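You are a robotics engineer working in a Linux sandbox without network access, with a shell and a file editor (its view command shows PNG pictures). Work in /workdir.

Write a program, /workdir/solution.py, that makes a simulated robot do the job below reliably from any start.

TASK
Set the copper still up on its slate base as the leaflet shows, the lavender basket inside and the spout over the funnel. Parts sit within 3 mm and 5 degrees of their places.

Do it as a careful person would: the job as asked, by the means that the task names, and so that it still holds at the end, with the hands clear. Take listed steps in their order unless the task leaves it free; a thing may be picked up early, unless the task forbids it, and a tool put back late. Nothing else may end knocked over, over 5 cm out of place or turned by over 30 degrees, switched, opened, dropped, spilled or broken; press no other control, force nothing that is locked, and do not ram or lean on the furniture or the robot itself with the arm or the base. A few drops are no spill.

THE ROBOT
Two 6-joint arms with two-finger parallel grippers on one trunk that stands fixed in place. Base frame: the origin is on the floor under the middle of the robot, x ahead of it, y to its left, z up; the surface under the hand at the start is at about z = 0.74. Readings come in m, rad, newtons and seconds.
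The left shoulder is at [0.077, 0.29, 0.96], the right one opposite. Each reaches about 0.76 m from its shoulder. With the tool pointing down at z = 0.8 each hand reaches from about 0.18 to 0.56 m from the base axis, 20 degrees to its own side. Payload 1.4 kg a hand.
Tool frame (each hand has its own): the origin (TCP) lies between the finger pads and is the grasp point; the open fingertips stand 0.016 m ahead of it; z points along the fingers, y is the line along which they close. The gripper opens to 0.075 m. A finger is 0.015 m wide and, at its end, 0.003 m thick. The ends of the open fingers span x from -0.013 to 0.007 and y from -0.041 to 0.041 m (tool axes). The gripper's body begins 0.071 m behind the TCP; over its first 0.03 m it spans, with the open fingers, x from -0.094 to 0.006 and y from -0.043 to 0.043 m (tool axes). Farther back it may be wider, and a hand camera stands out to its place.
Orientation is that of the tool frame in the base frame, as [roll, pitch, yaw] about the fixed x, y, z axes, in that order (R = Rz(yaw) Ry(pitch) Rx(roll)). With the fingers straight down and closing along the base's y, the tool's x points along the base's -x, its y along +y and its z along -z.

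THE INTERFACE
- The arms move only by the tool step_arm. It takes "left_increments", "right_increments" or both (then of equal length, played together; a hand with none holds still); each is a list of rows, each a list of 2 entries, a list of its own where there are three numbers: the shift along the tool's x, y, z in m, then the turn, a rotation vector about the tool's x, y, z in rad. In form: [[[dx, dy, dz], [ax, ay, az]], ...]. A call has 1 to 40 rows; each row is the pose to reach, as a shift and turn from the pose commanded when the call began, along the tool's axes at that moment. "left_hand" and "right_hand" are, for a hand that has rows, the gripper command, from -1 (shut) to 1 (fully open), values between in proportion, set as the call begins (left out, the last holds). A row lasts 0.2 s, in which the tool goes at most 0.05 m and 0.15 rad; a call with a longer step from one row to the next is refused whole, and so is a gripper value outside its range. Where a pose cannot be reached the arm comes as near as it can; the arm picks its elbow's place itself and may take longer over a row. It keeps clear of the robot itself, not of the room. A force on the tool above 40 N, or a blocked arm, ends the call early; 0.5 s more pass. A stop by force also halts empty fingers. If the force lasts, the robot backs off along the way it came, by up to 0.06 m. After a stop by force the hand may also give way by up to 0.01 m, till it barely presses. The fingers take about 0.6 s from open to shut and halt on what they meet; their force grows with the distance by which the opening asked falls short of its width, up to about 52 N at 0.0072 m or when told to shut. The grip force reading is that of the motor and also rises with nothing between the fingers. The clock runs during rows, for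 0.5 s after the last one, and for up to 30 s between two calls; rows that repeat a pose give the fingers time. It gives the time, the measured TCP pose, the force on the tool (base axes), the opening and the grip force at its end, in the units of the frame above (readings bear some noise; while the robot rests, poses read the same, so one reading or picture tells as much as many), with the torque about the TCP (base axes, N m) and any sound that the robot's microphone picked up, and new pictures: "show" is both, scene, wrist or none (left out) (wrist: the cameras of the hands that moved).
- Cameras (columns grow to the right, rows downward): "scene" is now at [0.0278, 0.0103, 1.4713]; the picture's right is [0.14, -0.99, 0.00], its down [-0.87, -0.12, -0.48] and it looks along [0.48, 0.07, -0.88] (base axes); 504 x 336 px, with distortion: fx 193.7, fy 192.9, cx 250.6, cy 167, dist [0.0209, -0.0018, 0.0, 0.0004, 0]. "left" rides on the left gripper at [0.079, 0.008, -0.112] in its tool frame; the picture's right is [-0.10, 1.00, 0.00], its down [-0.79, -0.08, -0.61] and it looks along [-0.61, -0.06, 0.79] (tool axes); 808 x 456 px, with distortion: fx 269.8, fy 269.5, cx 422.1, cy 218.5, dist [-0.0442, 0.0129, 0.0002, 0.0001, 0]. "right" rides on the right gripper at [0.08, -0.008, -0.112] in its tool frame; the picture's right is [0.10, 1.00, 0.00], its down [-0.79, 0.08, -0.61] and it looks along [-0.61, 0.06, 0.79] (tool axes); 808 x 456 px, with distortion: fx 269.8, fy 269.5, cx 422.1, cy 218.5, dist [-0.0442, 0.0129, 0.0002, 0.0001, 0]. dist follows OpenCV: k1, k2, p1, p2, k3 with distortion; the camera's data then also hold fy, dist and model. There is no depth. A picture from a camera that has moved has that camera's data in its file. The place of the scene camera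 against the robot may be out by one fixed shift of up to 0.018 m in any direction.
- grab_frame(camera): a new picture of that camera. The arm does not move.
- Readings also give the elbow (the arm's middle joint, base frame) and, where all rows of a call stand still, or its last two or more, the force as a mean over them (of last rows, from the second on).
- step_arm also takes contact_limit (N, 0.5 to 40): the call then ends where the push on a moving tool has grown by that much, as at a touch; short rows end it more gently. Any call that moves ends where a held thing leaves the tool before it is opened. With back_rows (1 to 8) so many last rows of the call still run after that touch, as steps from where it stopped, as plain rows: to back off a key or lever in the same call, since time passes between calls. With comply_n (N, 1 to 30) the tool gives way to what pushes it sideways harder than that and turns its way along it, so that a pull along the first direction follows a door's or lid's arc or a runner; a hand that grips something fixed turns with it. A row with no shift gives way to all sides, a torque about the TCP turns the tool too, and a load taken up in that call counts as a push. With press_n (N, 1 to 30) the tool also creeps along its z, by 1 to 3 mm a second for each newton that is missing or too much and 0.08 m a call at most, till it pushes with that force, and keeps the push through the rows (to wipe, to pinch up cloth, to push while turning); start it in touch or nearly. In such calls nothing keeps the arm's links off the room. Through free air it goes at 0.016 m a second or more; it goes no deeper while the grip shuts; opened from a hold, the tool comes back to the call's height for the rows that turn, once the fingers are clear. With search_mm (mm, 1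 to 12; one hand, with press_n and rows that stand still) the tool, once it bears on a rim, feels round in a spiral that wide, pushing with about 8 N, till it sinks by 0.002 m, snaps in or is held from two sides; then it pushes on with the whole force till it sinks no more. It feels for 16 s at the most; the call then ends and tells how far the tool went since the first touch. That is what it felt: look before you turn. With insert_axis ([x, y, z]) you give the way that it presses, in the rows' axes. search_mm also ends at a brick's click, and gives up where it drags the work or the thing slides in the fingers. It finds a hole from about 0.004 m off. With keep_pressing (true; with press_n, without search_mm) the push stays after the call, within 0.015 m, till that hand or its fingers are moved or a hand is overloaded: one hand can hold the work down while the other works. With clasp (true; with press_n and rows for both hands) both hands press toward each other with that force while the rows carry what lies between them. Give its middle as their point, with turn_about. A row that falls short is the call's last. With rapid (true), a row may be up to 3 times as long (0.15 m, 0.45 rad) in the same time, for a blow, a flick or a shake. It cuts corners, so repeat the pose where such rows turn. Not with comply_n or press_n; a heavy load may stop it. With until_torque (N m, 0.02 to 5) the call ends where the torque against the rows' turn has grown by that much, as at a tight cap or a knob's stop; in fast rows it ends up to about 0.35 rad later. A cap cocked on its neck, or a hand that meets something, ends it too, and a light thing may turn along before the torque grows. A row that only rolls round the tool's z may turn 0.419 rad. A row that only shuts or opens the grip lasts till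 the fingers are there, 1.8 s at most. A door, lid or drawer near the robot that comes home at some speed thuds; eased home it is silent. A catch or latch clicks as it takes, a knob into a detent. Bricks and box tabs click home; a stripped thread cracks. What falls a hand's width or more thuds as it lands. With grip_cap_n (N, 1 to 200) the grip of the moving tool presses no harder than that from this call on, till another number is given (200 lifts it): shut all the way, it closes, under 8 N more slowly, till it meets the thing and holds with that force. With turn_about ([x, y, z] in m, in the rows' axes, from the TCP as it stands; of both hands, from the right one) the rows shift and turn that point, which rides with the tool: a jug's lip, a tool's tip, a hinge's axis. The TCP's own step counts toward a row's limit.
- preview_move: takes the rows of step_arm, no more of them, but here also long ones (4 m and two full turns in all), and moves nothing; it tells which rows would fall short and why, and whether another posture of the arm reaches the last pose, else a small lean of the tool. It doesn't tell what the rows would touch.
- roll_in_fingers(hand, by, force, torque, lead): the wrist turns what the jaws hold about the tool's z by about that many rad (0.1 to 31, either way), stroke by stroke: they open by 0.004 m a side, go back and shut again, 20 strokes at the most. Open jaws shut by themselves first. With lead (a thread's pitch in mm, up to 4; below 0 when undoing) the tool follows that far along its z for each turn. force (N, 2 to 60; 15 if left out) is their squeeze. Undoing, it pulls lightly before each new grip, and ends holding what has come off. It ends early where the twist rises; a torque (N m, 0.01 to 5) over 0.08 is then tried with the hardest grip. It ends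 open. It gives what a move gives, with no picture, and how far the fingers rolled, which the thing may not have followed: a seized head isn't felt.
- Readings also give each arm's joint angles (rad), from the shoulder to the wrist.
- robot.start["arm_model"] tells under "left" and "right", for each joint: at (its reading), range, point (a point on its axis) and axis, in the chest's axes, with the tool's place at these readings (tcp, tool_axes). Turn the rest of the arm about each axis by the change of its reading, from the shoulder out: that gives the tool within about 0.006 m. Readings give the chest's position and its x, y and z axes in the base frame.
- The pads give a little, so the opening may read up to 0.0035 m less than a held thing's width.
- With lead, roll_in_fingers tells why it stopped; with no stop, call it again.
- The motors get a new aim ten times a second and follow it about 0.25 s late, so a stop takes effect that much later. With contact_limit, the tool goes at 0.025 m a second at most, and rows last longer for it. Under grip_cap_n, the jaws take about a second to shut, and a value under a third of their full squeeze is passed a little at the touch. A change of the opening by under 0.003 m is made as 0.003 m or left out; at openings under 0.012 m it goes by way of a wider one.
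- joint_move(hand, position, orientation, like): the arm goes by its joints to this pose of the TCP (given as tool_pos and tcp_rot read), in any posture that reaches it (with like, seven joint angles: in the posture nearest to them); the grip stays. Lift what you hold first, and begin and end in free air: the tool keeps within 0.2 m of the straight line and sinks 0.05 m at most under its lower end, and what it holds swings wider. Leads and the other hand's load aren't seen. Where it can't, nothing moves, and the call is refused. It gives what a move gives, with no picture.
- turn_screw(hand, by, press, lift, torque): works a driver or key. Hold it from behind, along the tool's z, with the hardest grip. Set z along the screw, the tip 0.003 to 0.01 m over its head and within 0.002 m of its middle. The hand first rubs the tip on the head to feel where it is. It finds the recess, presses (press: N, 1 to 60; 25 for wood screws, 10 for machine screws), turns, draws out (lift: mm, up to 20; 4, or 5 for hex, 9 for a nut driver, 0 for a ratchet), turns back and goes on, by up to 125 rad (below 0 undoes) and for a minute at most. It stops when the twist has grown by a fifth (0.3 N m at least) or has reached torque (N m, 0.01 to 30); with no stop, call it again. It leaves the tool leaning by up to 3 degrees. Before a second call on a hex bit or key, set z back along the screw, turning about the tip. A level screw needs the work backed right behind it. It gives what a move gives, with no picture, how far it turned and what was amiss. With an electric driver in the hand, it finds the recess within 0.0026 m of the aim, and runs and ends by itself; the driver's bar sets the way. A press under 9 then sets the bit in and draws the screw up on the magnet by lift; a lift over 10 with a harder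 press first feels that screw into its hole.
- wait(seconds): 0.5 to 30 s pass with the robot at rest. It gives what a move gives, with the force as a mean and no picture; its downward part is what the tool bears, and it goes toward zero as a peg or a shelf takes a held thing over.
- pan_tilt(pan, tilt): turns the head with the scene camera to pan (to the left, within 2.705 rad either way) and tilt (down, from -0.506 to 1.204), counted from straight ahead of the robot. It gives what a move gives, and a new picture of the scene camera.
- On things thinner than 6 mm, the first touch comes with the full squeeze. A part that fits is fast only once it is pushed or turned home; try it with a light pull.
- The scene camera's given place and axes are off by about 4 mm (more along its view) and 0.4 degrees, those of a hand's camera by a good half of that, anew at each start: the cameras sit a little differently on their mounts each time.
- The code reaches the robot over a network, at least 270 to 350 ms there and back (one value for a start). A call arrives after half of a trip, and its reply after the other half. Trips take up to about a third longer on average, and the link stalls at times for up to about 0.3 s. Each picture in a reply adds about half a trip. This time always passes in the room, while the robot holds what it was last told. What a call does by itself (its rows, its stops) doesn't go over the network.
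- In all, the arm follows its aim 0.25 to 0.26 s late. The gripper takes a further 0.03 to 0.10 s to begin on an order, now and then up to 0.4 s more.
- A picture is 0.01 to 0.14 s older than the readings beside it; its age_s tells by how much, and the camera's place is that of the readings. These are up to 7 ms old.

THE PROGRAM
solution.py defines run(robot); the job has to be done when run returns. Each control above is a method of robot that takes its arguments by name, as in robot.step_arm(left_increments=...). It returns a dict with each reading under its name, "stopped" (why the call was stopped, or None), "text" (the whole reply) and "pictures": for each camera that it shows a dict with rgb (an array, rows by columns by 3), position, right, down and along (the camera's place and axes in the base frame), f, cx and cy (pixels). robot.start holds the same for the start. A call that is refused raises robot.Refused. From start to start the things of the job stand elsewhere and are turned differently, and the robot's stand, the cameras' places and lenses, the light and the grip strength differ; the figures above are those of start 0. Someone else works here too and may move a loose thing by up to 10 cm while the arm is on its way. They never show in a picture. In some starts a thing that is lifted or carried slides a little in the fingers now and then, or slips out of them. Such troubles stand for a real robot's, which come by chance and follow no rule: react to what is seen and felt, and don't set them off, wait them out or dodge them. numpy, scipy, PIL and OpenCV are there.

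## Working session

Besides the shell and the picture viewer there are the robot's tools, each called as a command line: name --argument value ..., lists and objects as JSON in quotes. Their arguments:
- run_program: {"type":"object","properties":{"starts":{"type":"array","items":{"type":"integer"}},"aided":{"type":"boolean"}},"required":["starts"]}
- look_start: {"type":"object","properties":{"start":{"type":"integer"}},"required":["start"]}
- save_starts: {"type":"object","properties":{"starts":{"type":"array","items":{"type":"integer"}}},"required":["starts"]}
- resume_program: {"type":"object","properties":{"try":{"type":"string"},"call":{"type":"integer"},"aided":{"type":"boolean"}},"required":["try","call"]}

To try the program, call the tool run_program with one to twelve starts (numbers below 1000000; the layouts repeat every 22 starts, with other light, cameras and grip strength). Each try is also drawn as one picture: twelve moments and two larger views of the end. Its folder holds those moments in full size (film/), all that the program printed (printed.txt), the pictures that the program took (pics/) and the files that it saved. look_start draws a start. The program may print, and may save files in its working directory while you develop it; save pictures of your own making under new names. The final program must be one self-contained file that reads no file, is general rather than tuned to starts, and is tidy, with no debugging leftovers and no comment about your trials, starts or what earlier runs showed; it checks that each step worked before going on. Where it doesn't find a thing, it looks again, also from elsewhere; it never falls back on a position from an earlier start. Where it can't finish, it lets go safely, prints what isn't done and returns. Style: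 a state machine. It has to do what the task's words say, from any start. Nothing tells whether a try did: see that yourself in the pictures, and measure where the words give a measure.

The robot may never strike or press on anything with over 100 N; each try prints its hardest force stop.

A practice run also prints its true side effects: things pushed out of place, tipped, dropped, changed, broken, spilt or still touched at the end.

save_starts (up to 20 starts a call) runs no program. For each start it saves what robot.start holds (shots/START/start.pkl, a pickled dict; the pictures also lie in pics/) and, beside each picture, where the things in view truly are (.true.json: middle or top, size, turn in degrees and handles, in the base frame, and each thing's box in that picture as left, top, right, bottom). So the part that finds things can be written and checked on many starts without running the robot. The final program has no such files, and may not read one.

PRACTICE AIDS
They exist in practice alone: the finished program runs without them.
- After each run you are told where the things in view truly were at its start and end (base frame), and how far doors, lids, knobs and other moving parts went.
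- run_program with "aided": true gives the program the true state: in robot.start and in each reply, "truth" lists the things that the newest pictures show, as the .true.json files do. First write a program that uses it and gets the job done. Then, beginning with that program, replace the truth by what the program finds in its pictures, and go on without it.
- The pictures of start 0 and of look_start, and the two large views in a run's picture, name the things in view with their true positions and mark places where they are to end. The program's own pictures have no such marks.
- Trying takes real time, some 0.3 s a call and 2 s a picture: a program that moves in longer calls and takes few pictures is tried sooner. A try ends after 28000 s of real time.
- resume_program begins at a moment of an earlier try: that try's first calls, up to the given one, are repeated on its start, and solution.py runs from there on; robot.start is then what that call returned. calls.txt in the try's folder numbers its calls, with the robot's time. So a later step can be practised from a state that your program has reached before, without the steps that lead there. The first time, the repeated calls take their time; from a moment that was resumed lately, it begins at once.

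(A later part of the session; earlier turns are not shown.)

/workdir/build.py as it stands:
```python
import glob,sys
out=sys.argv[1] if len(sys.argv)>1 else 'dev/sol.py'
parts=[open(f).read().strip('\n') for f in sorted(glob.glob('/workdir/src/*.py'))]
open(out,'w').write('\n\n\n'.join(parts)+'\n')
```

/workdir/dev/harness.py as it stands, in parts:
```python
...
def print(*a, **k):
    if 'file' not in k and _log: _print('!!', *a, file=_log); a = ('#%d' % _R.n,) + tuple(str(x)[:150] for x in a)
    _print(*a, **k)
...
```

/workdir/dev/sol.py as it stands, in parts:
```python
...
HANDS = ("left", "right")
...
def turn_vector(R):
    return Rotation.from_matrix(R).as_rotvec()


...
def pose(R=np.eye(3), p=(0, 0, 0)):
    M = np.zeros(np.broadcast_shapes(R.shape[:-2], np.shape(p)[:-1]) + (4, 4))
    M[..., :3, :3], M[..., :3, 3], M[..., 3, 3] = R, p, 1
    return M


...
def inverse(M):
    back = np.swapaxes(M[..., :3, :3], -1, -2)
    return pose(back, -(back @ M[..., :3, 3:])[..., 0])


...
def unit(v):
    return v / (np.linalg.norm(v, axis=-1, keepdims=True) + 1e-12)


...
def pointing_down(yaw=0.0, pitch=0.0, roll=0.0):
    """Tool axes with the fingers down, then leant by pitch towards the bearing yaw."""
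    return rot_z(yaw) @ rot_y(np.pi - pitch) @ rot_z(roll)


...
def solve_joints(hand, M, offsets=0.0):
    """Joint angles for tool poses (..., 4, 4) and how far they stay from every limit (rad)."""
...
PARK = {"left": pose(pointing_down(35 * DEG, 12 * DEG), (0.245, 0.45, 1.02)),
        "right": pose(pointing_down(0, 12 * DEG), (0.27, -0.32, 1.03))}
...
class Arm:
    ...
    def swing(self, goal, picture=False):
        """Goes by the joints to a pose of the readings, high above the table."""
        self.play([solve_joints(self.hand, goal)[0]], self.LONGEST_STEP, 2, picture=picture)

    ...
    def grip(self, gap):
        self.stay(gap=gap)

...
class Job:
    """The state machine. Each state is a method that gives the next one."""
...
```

```bash
cd /workdir && cat > dev/probe_tail.py <<'E'


import pickle, time
def run(robot):
    rng = np.random.default_rng(int(abs(robot.start['left_tool_pos'][0]) * 1e4) + 5); out = []
    job = Job(robot)
    for arm in job.arms.values(): arm.swing(PARK[arm.hand])
    for hand, gap in itertools.product(HANDS, (0.012, 0.04)):
        job.arms[hand].grip(gap); gap = job.arms[hand].gap
        start = job.arms[hand].command; n = 0; side = 1 if hand == 'left' else -1
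        while n < 350:
            yaw, pitch, roll = rng.uniform((-3.1, 0, -3.1), (3.1, 1.3, 3.1)); pitch *= rng.uniform(0.2, 1)
            p = rng.uniform((0.12, -0.1, 0.745), (0.2, 0.4, 0.9)) * (1, side, 1)
            if rng.random() < .7: p[2] = rng.uniform(.745, .8)
            d = unit(np.array([1, rng.normal(0, .2), abs(rng.normal(0, .2))]))
            Ms = pose(pointing_down(yaw, pitch, roll), p + np.linspace(0.156, 0, 40)[:, None] * d)
            ok = np.cumprod(solve_joints(hand, Ms)[1] > 0.02).sum()
            if ok < 30: continue
            Ms = Ms[:ok]; n += 1
            try: r = robot.preview_move(**{hand + '_increments': [[D[:3, 3].tolist(), turn_vector(D[:3, :3]).tolist()] for D in inverse(start) @ Ms]})
            except robot.Refused as e: print(e); continue
            out.append((hand, Ms, r['text'], gap))
    pickle.dump(out, open('probe.pkl', 'wb'))
E
python build.py; cat dev/sol.py dev/probe_tail.py > solution.py
```

```text
(no output)
```

run_program --starts '[18]' --aided true

```text
start 18: the program ran to its end; ended at 445 s after 1406 calls; force stops 0; side effects: none; picture: runs/020_start18/film.png
truly, at the start (base frame, m): slate still base middle [0.386, -0.025, 0.753], turned 38.0 degrees; spirit burner middle [0.234, 0.218, 0.762], turned -96.0 degrees; wide iron stand middle [0.351, 0.318, 0.77], turned 13.0 degrees; copper boiler middle [0.565, 0.36, 0.778], turned -147.0 degrees; lavender basket middle [0.345, 0.188, 0.769], turned -137.0 degrees; onion dome middle [0.506, 0.197, 0.781], turned -73.0 degrees; small glass flask middle [0.37, -0.314, 0.768], turned 171.0 degrees; enamel funnel middle [0.178, -0.155, 0.757], turned 91.0 degrees; tall iron stand middle [0.238, -0.325, 0.785], turned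 -13.0 degrees; cooling pot middle [0.522, -0.32, 0.785], turned -5.0 degrees; swan neck pipe middle [0.435, -0.222, 0.786], turned 180.0 degrees; thermometer middle [0.189, -0.231, 0.749], turned 1.0 degrees; drilled oak block middle [0.368, -0.222, 0.762], turned -180.0 degrees; leaflet middle [0.678, 0.038, 0.873], turned -89.0 degrees
truly, at the end (base frame, m): slate still base middle [0.386, -0.025, 0.753], turned 38.0 degrees; spirit burner middle [0.234, 0.218, 0.762], turned -96.0 degrees; wide iron stand middle [0.351, 0.318, 0.77], turned 13.0 degrees; copper boiler middle [0.565, 0.36, 0.778], turned -147.0 degrees; lavender basket middle [0.345, 0.188, 0.769], turned -137.0 degrees; onion dome middle [0.506, 0.197, 0.781], turned -73.0 degrees; small glass flask middle [0.37, -0.314, 0.768], turned 171.0 degrees; enamel funnel middle [0.178, -0.155, 0.757], turned 91.0 degrees; tall iron stand middle [0.238, -0.325, 0.785], turned -13.0 degrees; cooling pot middle [0.522, -0.32, 0.785], turned -5.0 degrees; swan neck pipe middle [0.435, -0.222, 0.786], turned 180.0 degrees; thermometer middle [0.189, -0.231, 0.749], turned 1.0 degrees; address label middle [0.26, 0.51, 0.815], turned -90.0 degrees; label feeder middle [0.286, 0.51, 0.777], turned -90.0 degrees; drilled oak block middle [0.368, -0.222, 0.762], turned -180.0 degrees; brown carton right bottom flap middle [0.238, 0.7, 0.744], turned to -0.0 degrees (shut 90.0, open 0.0)
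truly, parts that move: brown carton back bottom flap turns from 90 (shut) to 0 (open) degrees: 0 at the start, 0 to 0 on the way, 0 at the end; brown carton back wall turns from 90 (shut) to 0 (open) degrees: 178 at the start, 178 to 178 on the way, 178 at the end; brown carton right bottom flap turns from 90 (shut) to 0 (open) degrees: -0 at the start, -0 to -0 on the way, -0 at the end
```

```bash
cd /workdir && wc -l src/* && cat src/00_head* src/10_kin*
```

```text
    91 src/00_head.py
   108 src/10_kinematics.py
   154 src/20_mesh.py
    77 src/30_shapes.py
   368 src/40_vision.py
   347 src/50_find.py
   182 src/60_room.py
   293 src/65_plan.py
   148 src/70_motion.py
   462 src/80_job.py
  2230 total
"""Sets up the copper still on its slate base, in the order of the leaflet.

The hand cameras fit known outlines of the parts; the same fit calibrates the soft arms.
A state machine then takes each part through look, plan, pick, carry, seat and check.
"""
import collections
import contextlib
import functools
import itertools

import cv2
import numpy as np
from scipy import ndimage, sparse
from scipy.spatial import cKDTree
from scipy.spatial.distance import cdist
from scipy.spatial.transform import Rotation

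MM = 0.001
DEG = np.pi / 180
TABLE_Z = 0.74
HANDS = ("left", "right")
X, Y, Z = np.eye(3)


# ---------------------------------------------------------------- poses

def turn(vector):
    return cv2.Rodrigues(np.asarray(vector, float))[0]


def turn_vector(R):
    return Rotation.from_matrix(R).as_rotvec()


def rot(axis, angle):
    """Turns about the x, y or z axis (0, 1, 2), one for each angle."""
    i, j = (axis + 1) % 3, (axis + 2) % 3
    R = np.zeros(np.shape(angle) + (3, 3))
    R[..., axis, axis] = 1
    R[..., i, i] = R[..., j, j] = np.cos(angle)
    R[..., j, i] = np.sin(angle)
    R[..., i, j] = -R[..., j, i]
    return R


rot_x, rot_y, rot_z = (functools.partial(rot, axis) for axis in range(3))


def pose(R=np.eye(3), p=(0, 0, 0)):
    M = np.zeros(np.broadcast_shapes(R.shape[:-2], np.shape(p)[:-1]) + (4, 4))
    M[..., :3, :3], M[..., :3, 3], M[..., 3, 3] = R, p, 1
    return M


def shift(x=0.0, y=0.0, z=0.0):
    return pose(p=(x, y, z))


def inverse(M):
    back = np.swapaxes(M[..., :3, :3], -1, -2)
    return pose(back, -(back @ M[..., :3, 3:])[..., 0])


def apply(M, points):
    """Points carried by one pose, or one set of points (k, 3) carried by each of many poses."""
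    if M.ndim > 2:
        return points @ np.swapaxes(M[..., :3, :3], -1, -2) + M[..., None, :3, 3]
    return np.asarray(points) @ M[:3, :3].T + M[:3, 3]


def unit(v):
    return v / (np.linalg.norm(v, axis=-1, keepdims=True) + 1e-12)


def angle_between(a, b):
    return np.arccos(np.clip(unit(a) @ unit(b), -1, 1))


def wrap(a):
    return (a + np.pi) % (2 * np.pi) - np.pi


def heading(v):
    return np.arctan2(v[1], v[0])


def pointing_down(yaw=0.0, pitch=0.0, roll=0.0):
    """Tool axes with the fingers down, then leant by pitch towards the bearing yaw."""
    return rot_z(yaw) @ rot_y(np.pi - pitch) @ rot_z(roll)


# ---------------------------------------------------------------- the arms

SHOULDER = {"left": np.array([0.06, 0.3, 0.96]), "right": np.array([0.06, -0.3, 0.96])}
UPPER_ARM, FOREARM, WRIST = 0.264, np.array([-0.06, 0, 0.245]), 0.074
HAND = np.array([0.044, 0, 0.1663])
JOINT_AXIS = (2, 1, 1, 1, 0, 2)
JOINT_LOW = np.array([-2.58, -1.536, 0.035, -1.536, -1.536, -2.059])
JOINT_HIGH = np.array([2.58, 2.059, 3.054, 1.536, 1.536, 2.059])
LINK_MASS = ((1, 1.2, (0, 0, 0.13)), (2, 0.9, (-0.05, 0, 0.12)), (3, 0.45, (0, 0, 0.06)),
             (4, 0.35, (0, 0, 0)), (5, 0.7, (0.005, 0, 0.07)))
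MOUNT = {"left": pose(turn(np.array([-28.44, -31.36, 91.77]) * DEG), (0.0796, 0.0078, -0.1119)),
         "right": pose(turn(np.array([-30.56, -27.73, 81.10]) * DEG), (0.0796, -0.0078, -0.1123))}


def link_frames(hand, q):
    """For joint angles (..., 6): the frame after each joint, then the tool's."""
    frames = [np.eye(4)]
    for k, origin in enumerate((SHOULDER[hand], (0.02, 0, 0), (0, 0, UPPER_ARM), FOREARM, (0, 0, WRIST), (0, 0, 0))):
        frames.append(frames[-1] @ pose(rot(JOINT_AXIS[k], q[..., k]), origin))
    return frames[1:] + [frames[-1] @ shift(*HAND)]


def forward(hand, q):
    return link_frames(hand, q)[-1]


def solve_joints(hand, M, offsets=0.0):
    """Joint angles for tool poses (..., 4, 4) and how far they stay from every limit (rad)."""
    R = M[..., :3, :3]
    wrist = M[..., :3, 3] - R @ HAND - SHOULDER[hand]
    yaw = np.arctan2(wrist[..., 1], wrist[..., 0])
    c, s = np.cos(yaw)[..., None], np.sin(yaw)[..., None]
    ahead, aside = c * R[..., 0, :] + s * R[..., 1, :], c * R[..., 1, :] - s * R[..., 0, :]
    pitch = np.arctan2(ahead[..., 2], R[..., 2, 2]) % (2 * np.pi)
    x = np.hypot(wrist[..., 0], wrist[..., 1]) - 0.02 - WRIST * np.sin(pitch)
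    z = wrist[..., 2] - WRIST * np.cos(pitch)
    length = np.linalg.norm(FOREARM)
    cos_elbow = (x * x + z * z - UPPER_ARM ** 2 - length ** 2) / (2 * UPPER_ARM * length)
    elbow = np.arccos(np.clip(cos_elbow, -1, 1))
    q1 = np.arctan2(x, z) - np.arctan2(length * np.sin(elbow), UPPER_ARM + length * np.cos(elbow))
    q2 = elbow - np.arctan2(FOREARM[0], FOREARM[2])
    q = np.stack([yaw, q1, q2, pitch - q1 - q2, np.arcsin(np.clip(-aside[..., 2], -1, 1)),
                  np.arctan2(aside[..., 0], aside[..., 1])], -1)
    margin = np.minimum(q - offsets - JOINT_LOW, JOINT_HIGH - q + offsets).min(-1)
    return q, np.minimum(margin, np.where(cos_elbow < 1, elbow - 0.25, 0.75 - cos_elbow))


def joint_twists(frames):
    """Columns: the motion (shift at the origin, turn) that each joint gives to the hand."""
    axes = np.array([F[:3, k] for F, k in zip(frames, JOINT_AXIS)])
    points = np.array([F[:3, 3] for F in frames[:6]])
    return np.hstack([np.cross(points, axes), axes]).T


def weight_torques(frames, masses):
    """The joint torques of weights, given as rows of link, mass and place on that link."""
    twists, torque = joint_twists(frames), np.zeros(6)
    for link, mass, centre in masses:
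        weight = -9.81 * mass * Z
        torque[:link + 1] += (np.r_[weight, np.cross(apply(frames[link], centre), weight)] @ twists)[:link + 1]
    return torque


class Calibration:
    """How an arm truly stands against its readings.

    The values are joint offsets (6), sag per torque (4), the camera's seat (6) and the shoulder's seat (6).
    The play is what the latest picture showed beyond these.
    """

    USUAL = np.r_[np.array([0, 0.45, -0.65, 0.5, 0, 0, 0.04, 0.025, 0.48, 1.29]) * DEG,
                  [0] * 8, -1.5 * MM, 0, -0.7 * DEG, 0]
    SPREAD = np.r_[np.array([1.0, 0.5, 0.7, 2.7, 1.8, 3.7, 0.03, 0.04, 0.17, 0.25]) * DEG,
                   np.array([1.6, 1.6, 4.5]) * MM, [0.22 * DEG] * 3, [1.5 * MM] * 3, [0.05 * DEG] * 3]
    TRUNK_SPREAD = np.array([0, 0, 1.5 * MM, 0.35 * DEG, 0.45 * DEG, 0])
    PLAY = np.array([0.08, 0.05, 0.06, 0.1, 0.1, 0.12]) * DEG
    CHEST = np.array([0, 0, 0.96])

    def __init__(self, hand):
        self.hand = hand
        self.values = self.USUAL.copy()
        self.play = np.zeros(6)
        self.payload = ()

    def torques(self, frames):
        return weight_torques(frames, LINK_MASS + self.payload)

    def error(self, q):
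        return self.values[:6] + np.r_[0, self.values[6:10], 0] * self.torques(link_frames(self.hand, q))

    def seat(self):
        return pose(turn(self.values[19:22]), self.CHEST + self.values[16:19]) @ shift(*-self.CHEST)

    def mount(self):
        return MOUNT[self.hand] @ pose(turn(self.values[13:16]), self.values[10:13])

    def frames(self, q, play):
        """The true link frames at the joint readings q."""
        return self.seat() @ np.array(link_frames(self.hand, q + self.error(q) + play))

    def solve(self, M):
        """The true joint angles for true tool poses, and the margin of their readings to the limits."""
        return solve_joints(self.hand, inverse(self.seat()) @ M, self.values[:6])

    def joints_for(self, M):
        """The joint readings at which the tool truly has the pose M."""
        q = self.solve(M)[0] - self.play
        return q - self.error(q - self.error(q))
```

```bash
cd /workdir && cat src/60_room* src/70_motion*
```

```text
# ---------------------------------------------------------------- room for the arms

def finger_spheres():
    """Rows of x, y, z and radius that fill the finger on the +y side of a shut hand."""
    levels, fronts, thicknesses, backs = np.transpose([(z, b[0], c[1], d) for z, _, b, c, d in FINGER_SECTIONS])
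    rows, z = [], levels[-1] - 1.4
    while z > -55:
        front, radius, back = (np.interp(z, levels, row) for row in (fronts, thicknesses / 2, backs))
        count = int((front - back) / max(1.9 * radius, 4)) + 1
        rows += [(x, radius, z, radius) for x in np.linspace(back + radius, front - radius, count)]
        z -= max(1.5 * radius, 4)
    return np.array(rows) * MM


FINGER_SPHERES = finger_spheres()
HAND_SPHERES = MM * np.array(
    [(x, y, z, 18) for x in (-82, -55, -28, -2) for y in (-32, -11, 11, 32) for z in (-75, -92)]
    + [(-44, 0, z, 38) for z in (-115, -145, -175, -200)] + [(83, 0, -120, 30), (52, 0, -120, 20), (22, 0, -115, 20)])
LINK_SPHERES = {3: MM * np.array([(0, 0, z, 50) for z in (0, 37, 74)]),
                2: MM * np.array([(0, 0, 0, 58)] + [(-60, 0, z, 52) for z in (10, 60, 110, 160, 205)]),
                1: MM * np.array([(0, 0, z, 58) for z in (130, 200)])}
FAR = 60 * MM
PARK = {"left": pose(pointing_down(35 * DEG, 12 * DEG), (0.245, 0.45, 1.02)),
        "right": pose(pointing_down(0, 12 * DEG), (0.27, -0.32, 1.03))}


def finger_points(gaps, spheres=FINGER_SPHERES):
    """In the tool frame, for each gap: the centres of both fingers' spheres; and their radii."""
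    one = spheres[:, :3] + np.multiply.outer(np.asarray(gaps) / 2, Y)[..., None, :]
    return np.concatenate([one, one * (1, -1, 1)], -2), np.tile(spheres[:, 3], 2)


def body(calibration, tools, gaps, load=None, rough=False):
    """An arm as spheres at each of many tool poses: centres, radii, and how many are of the fingers and the load."""
    fingers, radii = finger_points(gaps, FINGER_SPHERES[::4] + (0, 0, 0, 1.5 * MM) if rough else FINGER_SPHERES)
    if load is not None:
        fingers = np.concatenate([fingers, np.broadcast_to(load[:, :3], (len(tools), len(load), 3))], 1)
        radii = np.r_[radii, load[:, 3]]
    frames = link_frames(calibration.hand, calibration.solve(tools)[0])
    centres = [apply(tools, fingers), apply(tools, HAND_SPHERES[:, :3])]
    centres += [apply(calibration.seat() @ frames[k], spheres[:, :3]) for k, spheres in LINK_SPHERES.items()]
    others = [spheres[:, 3] for spheres in (HAND_SPHERES, *LINK_SPHERES.values())]
    return np.concatenate(centres, 1), np.concatenate([radii, *others]), len(radii)


def other(hand):
    return HANDS[1 - HANDS.index(hand)]


class Room:
    """What an arm has to keep clear of: table, wall, its stand, clutter, the known things and the other arm."""

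    DECK_FRONT, DECK_TOP = 0.157, 0.802
    POSTS = ((0.0, 0.0, 1.6), (0.06, 0.3, 0.97), (0.06, -0.3, 0.97))

    def __init__(self, world):
        self.world = world
        self.near_edge, self.right_edge = 0.15, -0.25
        self.clutter = self.heights = None
        self.bodies = {}

    def set_clutter(self, heights):
        self.heights = heights
        cells = np.argwhere(heights[::2, ::2, None] > np.arange(0, 0.3, 2 * Volume.CELL)) * 2 * Volume.CELL
        self.clutter = Field(cells + (*TABLE_AREA[0], TABLE_Z), 2 * Volume.CELL, FAR) if len(cells) else None

    def open_places(self):
        """Points just over the table, all over the part of it that is free of tall things."""
        cells = np.argwhere(self.heights[::8, ::8] <= Volume.LOW_CLUTTER) * 8 * Volume.CELL + TABLE_AREA[0]
        cells = cells[(cells > (self.near_edge, self.right_edge)).all(1) & (cells[:, 0] < 0.72)]
        return np.column_stack([cells, np.full(len(cells), TABLE_Z + 25 * MM)])

    def set_arm(self, hand, tool, gap, load=None):
        centres, radii, _ = body(self.world.arms[hand], tool[None], [gap], load)
        self.bodies[hand] = np.float32(centres[0]), np.float32(radii)

    @contextlib.contextmanager
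    def arms_parked(self, hands=HANDS):
        actual = dict(self.bodies)
        for hand in hands:
            self.set_arm(hand, PARK[hand], 0.0)
        try:
            yield
        finally:
            self.bodies = actual

    def distances(self, points, radii, skip=(), beside=None):
        """From spheres to all but the table and the things to skip; beside names an arm that is in the way."""
        points, radii = np.float32(points), np.broadcast_to(np.float32(radii), points.shape[:-1])
        x, y, z = np.moveaxis(points, -1, 0)
        distance = np.minimum(y - min(-0.48, self.right_edge - 0.18), FAR + radii)
        distance = np.minimum(distance, np.hypot(np.maximum(x - self.DECK_FRONT, 0), np.maximum(z - self.DECK_TOP, 0)))
        for a, b, top in self.POSTS:
            distance = np.minimum(distance, np.maximum(np.hypot(x - a, y - b) - 0.05, z - top))
        if self.clutter is not None:
            distance = np.minimum(distance, self.clutter(points) - 3 * MM)
        for thing in self.world.things.values():
            if thing.pose is not None and thing.holder is None and thing.name not in skip:
                corners = apply(thing.pose, thing.mesh.corners)
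                near = within_box(points, distance, corners.min(0), corners.max(0))
                found = thing.mesh.distance(apply(inverse(thing.pose), points[near]))
                distance[near] = np.minimum(distance[near], found)
        if beside in self.bodies:
            centres, sizes = self.bodies[beside]
            near = within_box(points, distance, (centres - sizes[:, None]).min(0), (centres + sizes[:, None]).max(0))
            for group in (sizes < 6 * MM, (sizes >= 6 * MM) & (sizes < 25 * MM), sizes >= 25 * MM):
                found, k = cKDTree(centres[group]).query(points[near])
                distance[near] = np.minimum(distance[near], found - sizes[group][k])
        return distance - radii

    def clearances(self, hand, tools, gaps, skip=(), load=None, rough=False):
        """For each tool pose: fingers to the table, fingers and load to all else, the rest of the arm to all."""
        centres, radii, count = body(self.world.arms[hand], tools, np.broadcast_to(gaps, len(tools)), load, rough)
        height, distance = centres[..., 2] - radii - TABLE_Z, self.distances(centres, radii, skip, other(hand))
        return np.column_stack([height[:, :count].min(1), distance[:, :count].min(1),
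                                np.minimum(height, distance)[:, count:].min(1)])

    def path(self, hand, start, goal, gap, load=None, skip=()):
        """Tool poses from start to goal with the clearance at each, or None. A load is carried low."""
        best = None
        for lanes in ((4,) if load is not None else (0, 4)):
            tools, ends = self.lattice(hand, start, goal, lanes)
            shape, tools = tools.shape[:3], tools.reshape(-1, 4, 4)
            margin, clearance = self.world.arms[hand].solve(tools)[1], np.full(len(tools), -1.0)
            reached = margin > min(0.04, *margin[ends] - 0.01)
            clearance[reached] = self.clearances(hand, tools[reached], gap, skip, load, rough=True).min(1)
            wanted = 40 * MM if load is None else 28 * MM
            toll = 1 + 30 * np.maximum(1 - clearance / wanted, 0) ** 3 + 20 * np.maximum(0.2 - margin, 0)
            if load is not None:
                toll += 12 * (tools[:, 2, 3] - tools[:, 2, 3].min())
            least = min(8 * MM, *clearance[ends] - 1.5 * MM)
            route = cheapest_route(tools, np.where(reached & (clearance > least), toll, np.inf), shape, *ends)
            if route is not None:
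                best = smoothed(tools[route]), clearance[route]
                if clearance[route].min() > min(20 * MM, *clearance[ends] - 3 * MM):
                    break
        return best

    def lattice(self, hand, start, goal, lanes):
        """Tool poses by progress, lane and height between two poses, and the indices of these two."""
        calibration, (a, b) = self.world.arms[hand], (start[:3, 3], goal[:3, 3])
        q0, q1 = calibration.solve(np.array([start, goal]))[0]
        count = int(max(np.linalg.norm((b - a)[:2]) / 0.016, np.abs(q1 - q0).max() / 0.12)) + 3
        progress = np.linspace(0, 1, count)[:, None]
        R = (calibration.seat() @ forward(hand, q0 + progress * (q1 - q0)))[:, :3, :3]
        low, high = sorted((a[2], b[2]))
        heights = np.r_[np.linspace(low, high, int((high - low) / 0.018) + 2), np.arange(high + 0.016, max(high + 0.1, 1.13), 0.018)]
        aside = np.arange(-lanes, lanes + 1)[:, None] * 0.028 * unit(np.cross(Z, b - a + 1e-6 * X))
        places = ((a + progress * (b - a))[:, None] + aside)[:, :, None] * (1, 1, 0) + heights[:, None] * Z
        ends = [(k, lanes, np.abs(heights - z).argmin()) for k, z in ((0, a[2]), (count - 1, b[2]))]
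        return pose(R[:, None, None], places), np.ravel_multi_index(np.transpose(ends), places.shape[:3])


def within_box(points, reach, low, high):
    outside = np.maximum(np.abs(points - np.float32(high + low) / 2) - np.float32(high - low) / 2, 0)
    return np.square(outside) @ np.ones(3, np.float32) < np.square(np.maximum(reach, 1e-3))


def cheapest_route(tools, toll, shape, first, last):
    """The indices of the cheapest way through a lattice of poses, or None."""
    cells = np.argwhere(np.isfinite(toll).reshape(shape))
    sources, targets = [], []
    for step in itertools.product((0, 1), (-1, 0, 1), (-1, 0, 1)):
        inside = ((cells + step >= 0) & (cells + step < shape)).all(1) & any(step)
        sources.append(np.ravel_multi_index(cells[inside].T, shape))
        targets.append(np.ravel_multi_index((cells[inside] + step).T, shape))
    i, j = np.concatenate(sources), np.concatenate(targets)
    length = np.linalg.norm(tools[i, :3] * (0.05, 0.05, 0.05, 1) - tools[j, :3] * (0.05, 0.05, 0.05, 1), axis=(1, 2))
    cost = (length + 1e-6) * (toll[i] + toll[j])
    graph = sparse.csr_matrix((cost[np.isfinite(cost)], (i[np.isfinite(cost)], j[np.isfinite(cost)])), (len(toll),) * 2)
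    before, route = sparse.csgraph.dijkstra(graph, indices=first, return_predecessors=True)[1], [last]
    while route[-1] != first:
        route.append(before[route[-1]])
        if route[-1] < 0:
            return None
    return route[::-1]


def smoothed(tools):
    tools = tools.copy()
    tools[1:-1, :3, 3] = (tools[:-2, :3, 3] + 3 * tools[1:-1, :3, 3] + tools[2:, :3, 3]) / 5
    return tools
# ---------------------------------------------------------------- moving an arm

class Trouble(Exception):
    """A step did not go as planned."""


class Arm:
    """Drives one arm by true tool poses, and makes up for the lag of its soft joints."""

    LONGEST_STEP, LOADED_STEP, WIDEST_TURN, MOST_ROWS = 0.04, 0.024, 0.12, 40
    FRICTION = np.array([1.7, 5.6, 3.2, 2.6, 2.2, 3.0]) * 1e-3  # rad by which each joint trails its motion
    GIVE = np.array([12.5, 12.5, 12.5, 55, 50, 50]) * 1e-3  # rad per N m
    REVERSAL, MOST_BIAS = 0.006, 0.02

    def __init__(self, robot, room, hand):
        self.robot, self.room, self.world, self.hand = robot, room, room.world, hand
        self.calibration = self.world.arms[hand]
        self.command = tool_pose(robot.start, hand)
        self.drag, self.bias = np.zeros((2, 6))
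        self.read(robot.start)

    def read(self, reply):
        self.q = solve_joints(self.hand, tool_pose(reply, self.hand))[0]
        self.gap = reply[self.hand + "_finger_gap"]
        self.picture = reply["pictures"].get(self.hand)
        self.refresh()

    def refresh(self):
        thing = self.held()
        self.calibration.payload = () if thing is None else ((6, MASS[thing.name], apply(thing.pose, thing.mesh.mass_centre)),)
        self.tool = self.calibration.frames(self.q, self.calibration.play)[-1]
        self.world.tools[self.hand] = self.tool
        self.room.set_arm(self.hand, self.tool, self.gap, self.load())

    def held(self):
        return next((thing for thing in self.world.things.values() if thing.holder == self.hand), None)

    def load(self):
        thing = self.held()
        if thing is None:
            return None
        return np.column_stack([apply(thing.pose, thing.mesh.spheres[:, :3]), thing.mesh.spheres[:, 3]])

    def view(self):
        return View(self.calibration, self.picture, self.q, self.gap)

    def send(self, poses, picture=False, gap=None):
        """Plays commanded poses, one to a row."""
        options = {} if gap is None else {self.hand + "_hand": float(np.clip(2 * gap / FULL_GAP - 1, -1, 1))}
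        for first in range(0, len(poses), self.MOST_ROWS):
            part = poses[first:first + self.MOST_ROWS]
            rows = [[M[:3, 3].tolist(), turn_vector(M[:3, :3]).tolist()] for M in inverse(self.command) @ part]
            if picture and first + len(part) == len(poses):
                options["show"] = "wrist"
            try:
                reply = self.robot.step_arm(**{self.hand + "_increments": rows}, **options)
            except self.robot.Refused as refusal:
                raise Trouble(f"a move was refused: {refusal}") from None
            self.read(reply)
            self.command = tool_pose(reply, self.hand) if reply["stopped"] else part[-1]
            if reply["stopped"]:
                raise Trouble(f"the {self.hand} arm was stopped: {reply['stopped']}")

    def play(self, joints, steps, rest, **options):
        """Goes through commanded joint angles, at most a step's length in each row, and rests there."""
        joints = np.vstack([solve_joints(self.hand, self.command)[0], np.clip(joints, JOINT_LOW + 0.01, JOINT_HIGH - 0.01)])
        fine = np.arange(4 * len(joints) - 3) / 4
        joints, steps = interpolate(fine, np.arange(len(joints)), joints), np.repeat(steps * np.ones(len(joints) - 1), 4)
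        poses = forward(self.hand, joints)
        moves = inverse(poses[:-1]) @ poses[1:]
        rows = np.maximum(np.linalg.norm(moves[:, :3, 3], axis=1) / steps,
                          np.linalg.norm(turn_vector(moves[:, :3, :3]), axis=1) / self.WIDEST_TURN)
        clock = np.r_[0, np.cumsum(rows + 1e-9)]
        ticks = np.r_[np.linspace(0, clock[-1], int(clock[-1]) + 2)[1:], [clock[-1]] * rest]
        self.send(forward(self.hand, interpolate(ticks, clock, joints)), **options)

    def follow(self, tools, steps, rest=1, free=True, **options):
        """Goes through true tool poses. The commands lead by the expected lag; a free move improves its estimate."""
        last, commands = self.q, []
        for q in map(self.calibration.joints_for, tools):
            self.drag += (np.sign(q - last) - self.drag) * (1 - np.exp(-np.abs(q - last) / self.REVERSAL))
            self.bias *= np.exp(-np.abs(q - last).max() / 0.3)
            sag = self.GIVE * weight_torques(link_frames(self.hand, q), self.calibration.payload)
            commands.append(q + self.FRICTION * self.drag - sag + self.bias)
            last = q
        self.play(commands, steps, rest, **options)
        if free:
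            self.bias = np.clip(self.bias + 0.6 * (last - self.q), -self.MOST_BIAS, self.MOST_BIAS)

    def line(self, goal, step=10 * MM, start=None, **options):
        """Goes straight to a tool pose; by way of a start, if one is given."""
        first = self.tool if start is None else start
        way, swing = goal[:3, 3] - first[:3, 3], turn_vector(goal[:3, :3] @ first[:3, :3].T)
        shares = np.linspace(0, 1, int(np.linalg.norm(way) / 0.01) + 2)[start is None:]
        self.follow([pose(turn(s * swing) @ first[:3, :3], first[:3, 3] + s * way) for s in shares], step, **options)

    def miss(self, goal, point=np.zeros(3)):
        """How far a point of the tool frame is from where it would be at a pose."""
        return apply(self.tool, point) - apply(goal, point)

    def error(self, goal, point=np.zeros(3)):
        """One length for the miss of a point, whose height counts half, and for the turn."""
        swing = np.linalg.norm(turn_vector(goal[:3, :3] @ self.tool[:3, :3].T))
        return max(np.linalg.norm(self.miss(goal, point) * (1, 1, 0.5)), 0.05 * swing)

    def home_in(self, goal, tolerance, point, tries):
        """Corrects till a point of the tool frame is near enough to its place."""
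        for _ in range(tries):
            if self.error(goal, point) > tolerance:
                self.line(goal)

    def travel(self, goal, gap=None, skip=(), picture=False):
        """Goes to a tool pose on a path that is clear of all known things."""
        path = self.room.path(self.hand, self.tool, goal, max(self.gap, gap or 0), self.load(), skip)
        if path is None:
            raise Trouble(f"the {self.hand} arm finds no free way")
        tools, clearance = path
        longest = self.LONGEST_STEP if self.held() is None else self.LOADED_STEP
        steps = np.clip(0.9 * ndimage.minimum_filter1d(clearance, 3), 12 * MM, longest)
        self.follow(tools[1:], steps[1:], rest=2, gap=gap, picture=picture)
        if self.error(goal) > 3.5 * MM:  # the robot could not follow some row and counts on from where it got to
            self.command, self.bias = self.tool @ inverse(goal) @ self.command, np.zeros(6)

    def swing(self, goal, picture=False):
        """Goes by the joints to a pose of the readings, high above the table."""
        self.play([solve_joints(self.hand, goal)[0]], self.LONGEST_STEP, 2, picture=picture)

    def stay(self, **options):
        self.send(self.command[None], **options)

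    def grip(self, gap):
        self.stay(gap=gap)

    def relax(self):
        """Takes the command back to where the arm is, so that it presses on nothing."""
        self.play([self.q], self.LONGEST_STEP, 0)
        self.drag, self.bias = np.zeros((2, 6))

    def parked(self):
        return self.error(PARK[self.hand]) < 0.02

    def park(self):
        if not self.parked():
            self.travel(PARK[self.hand])


def interpolate(at, places, rows):
    return np.column_stack([np.interp(at, places, column) for column in np.transpose(rows)])
```

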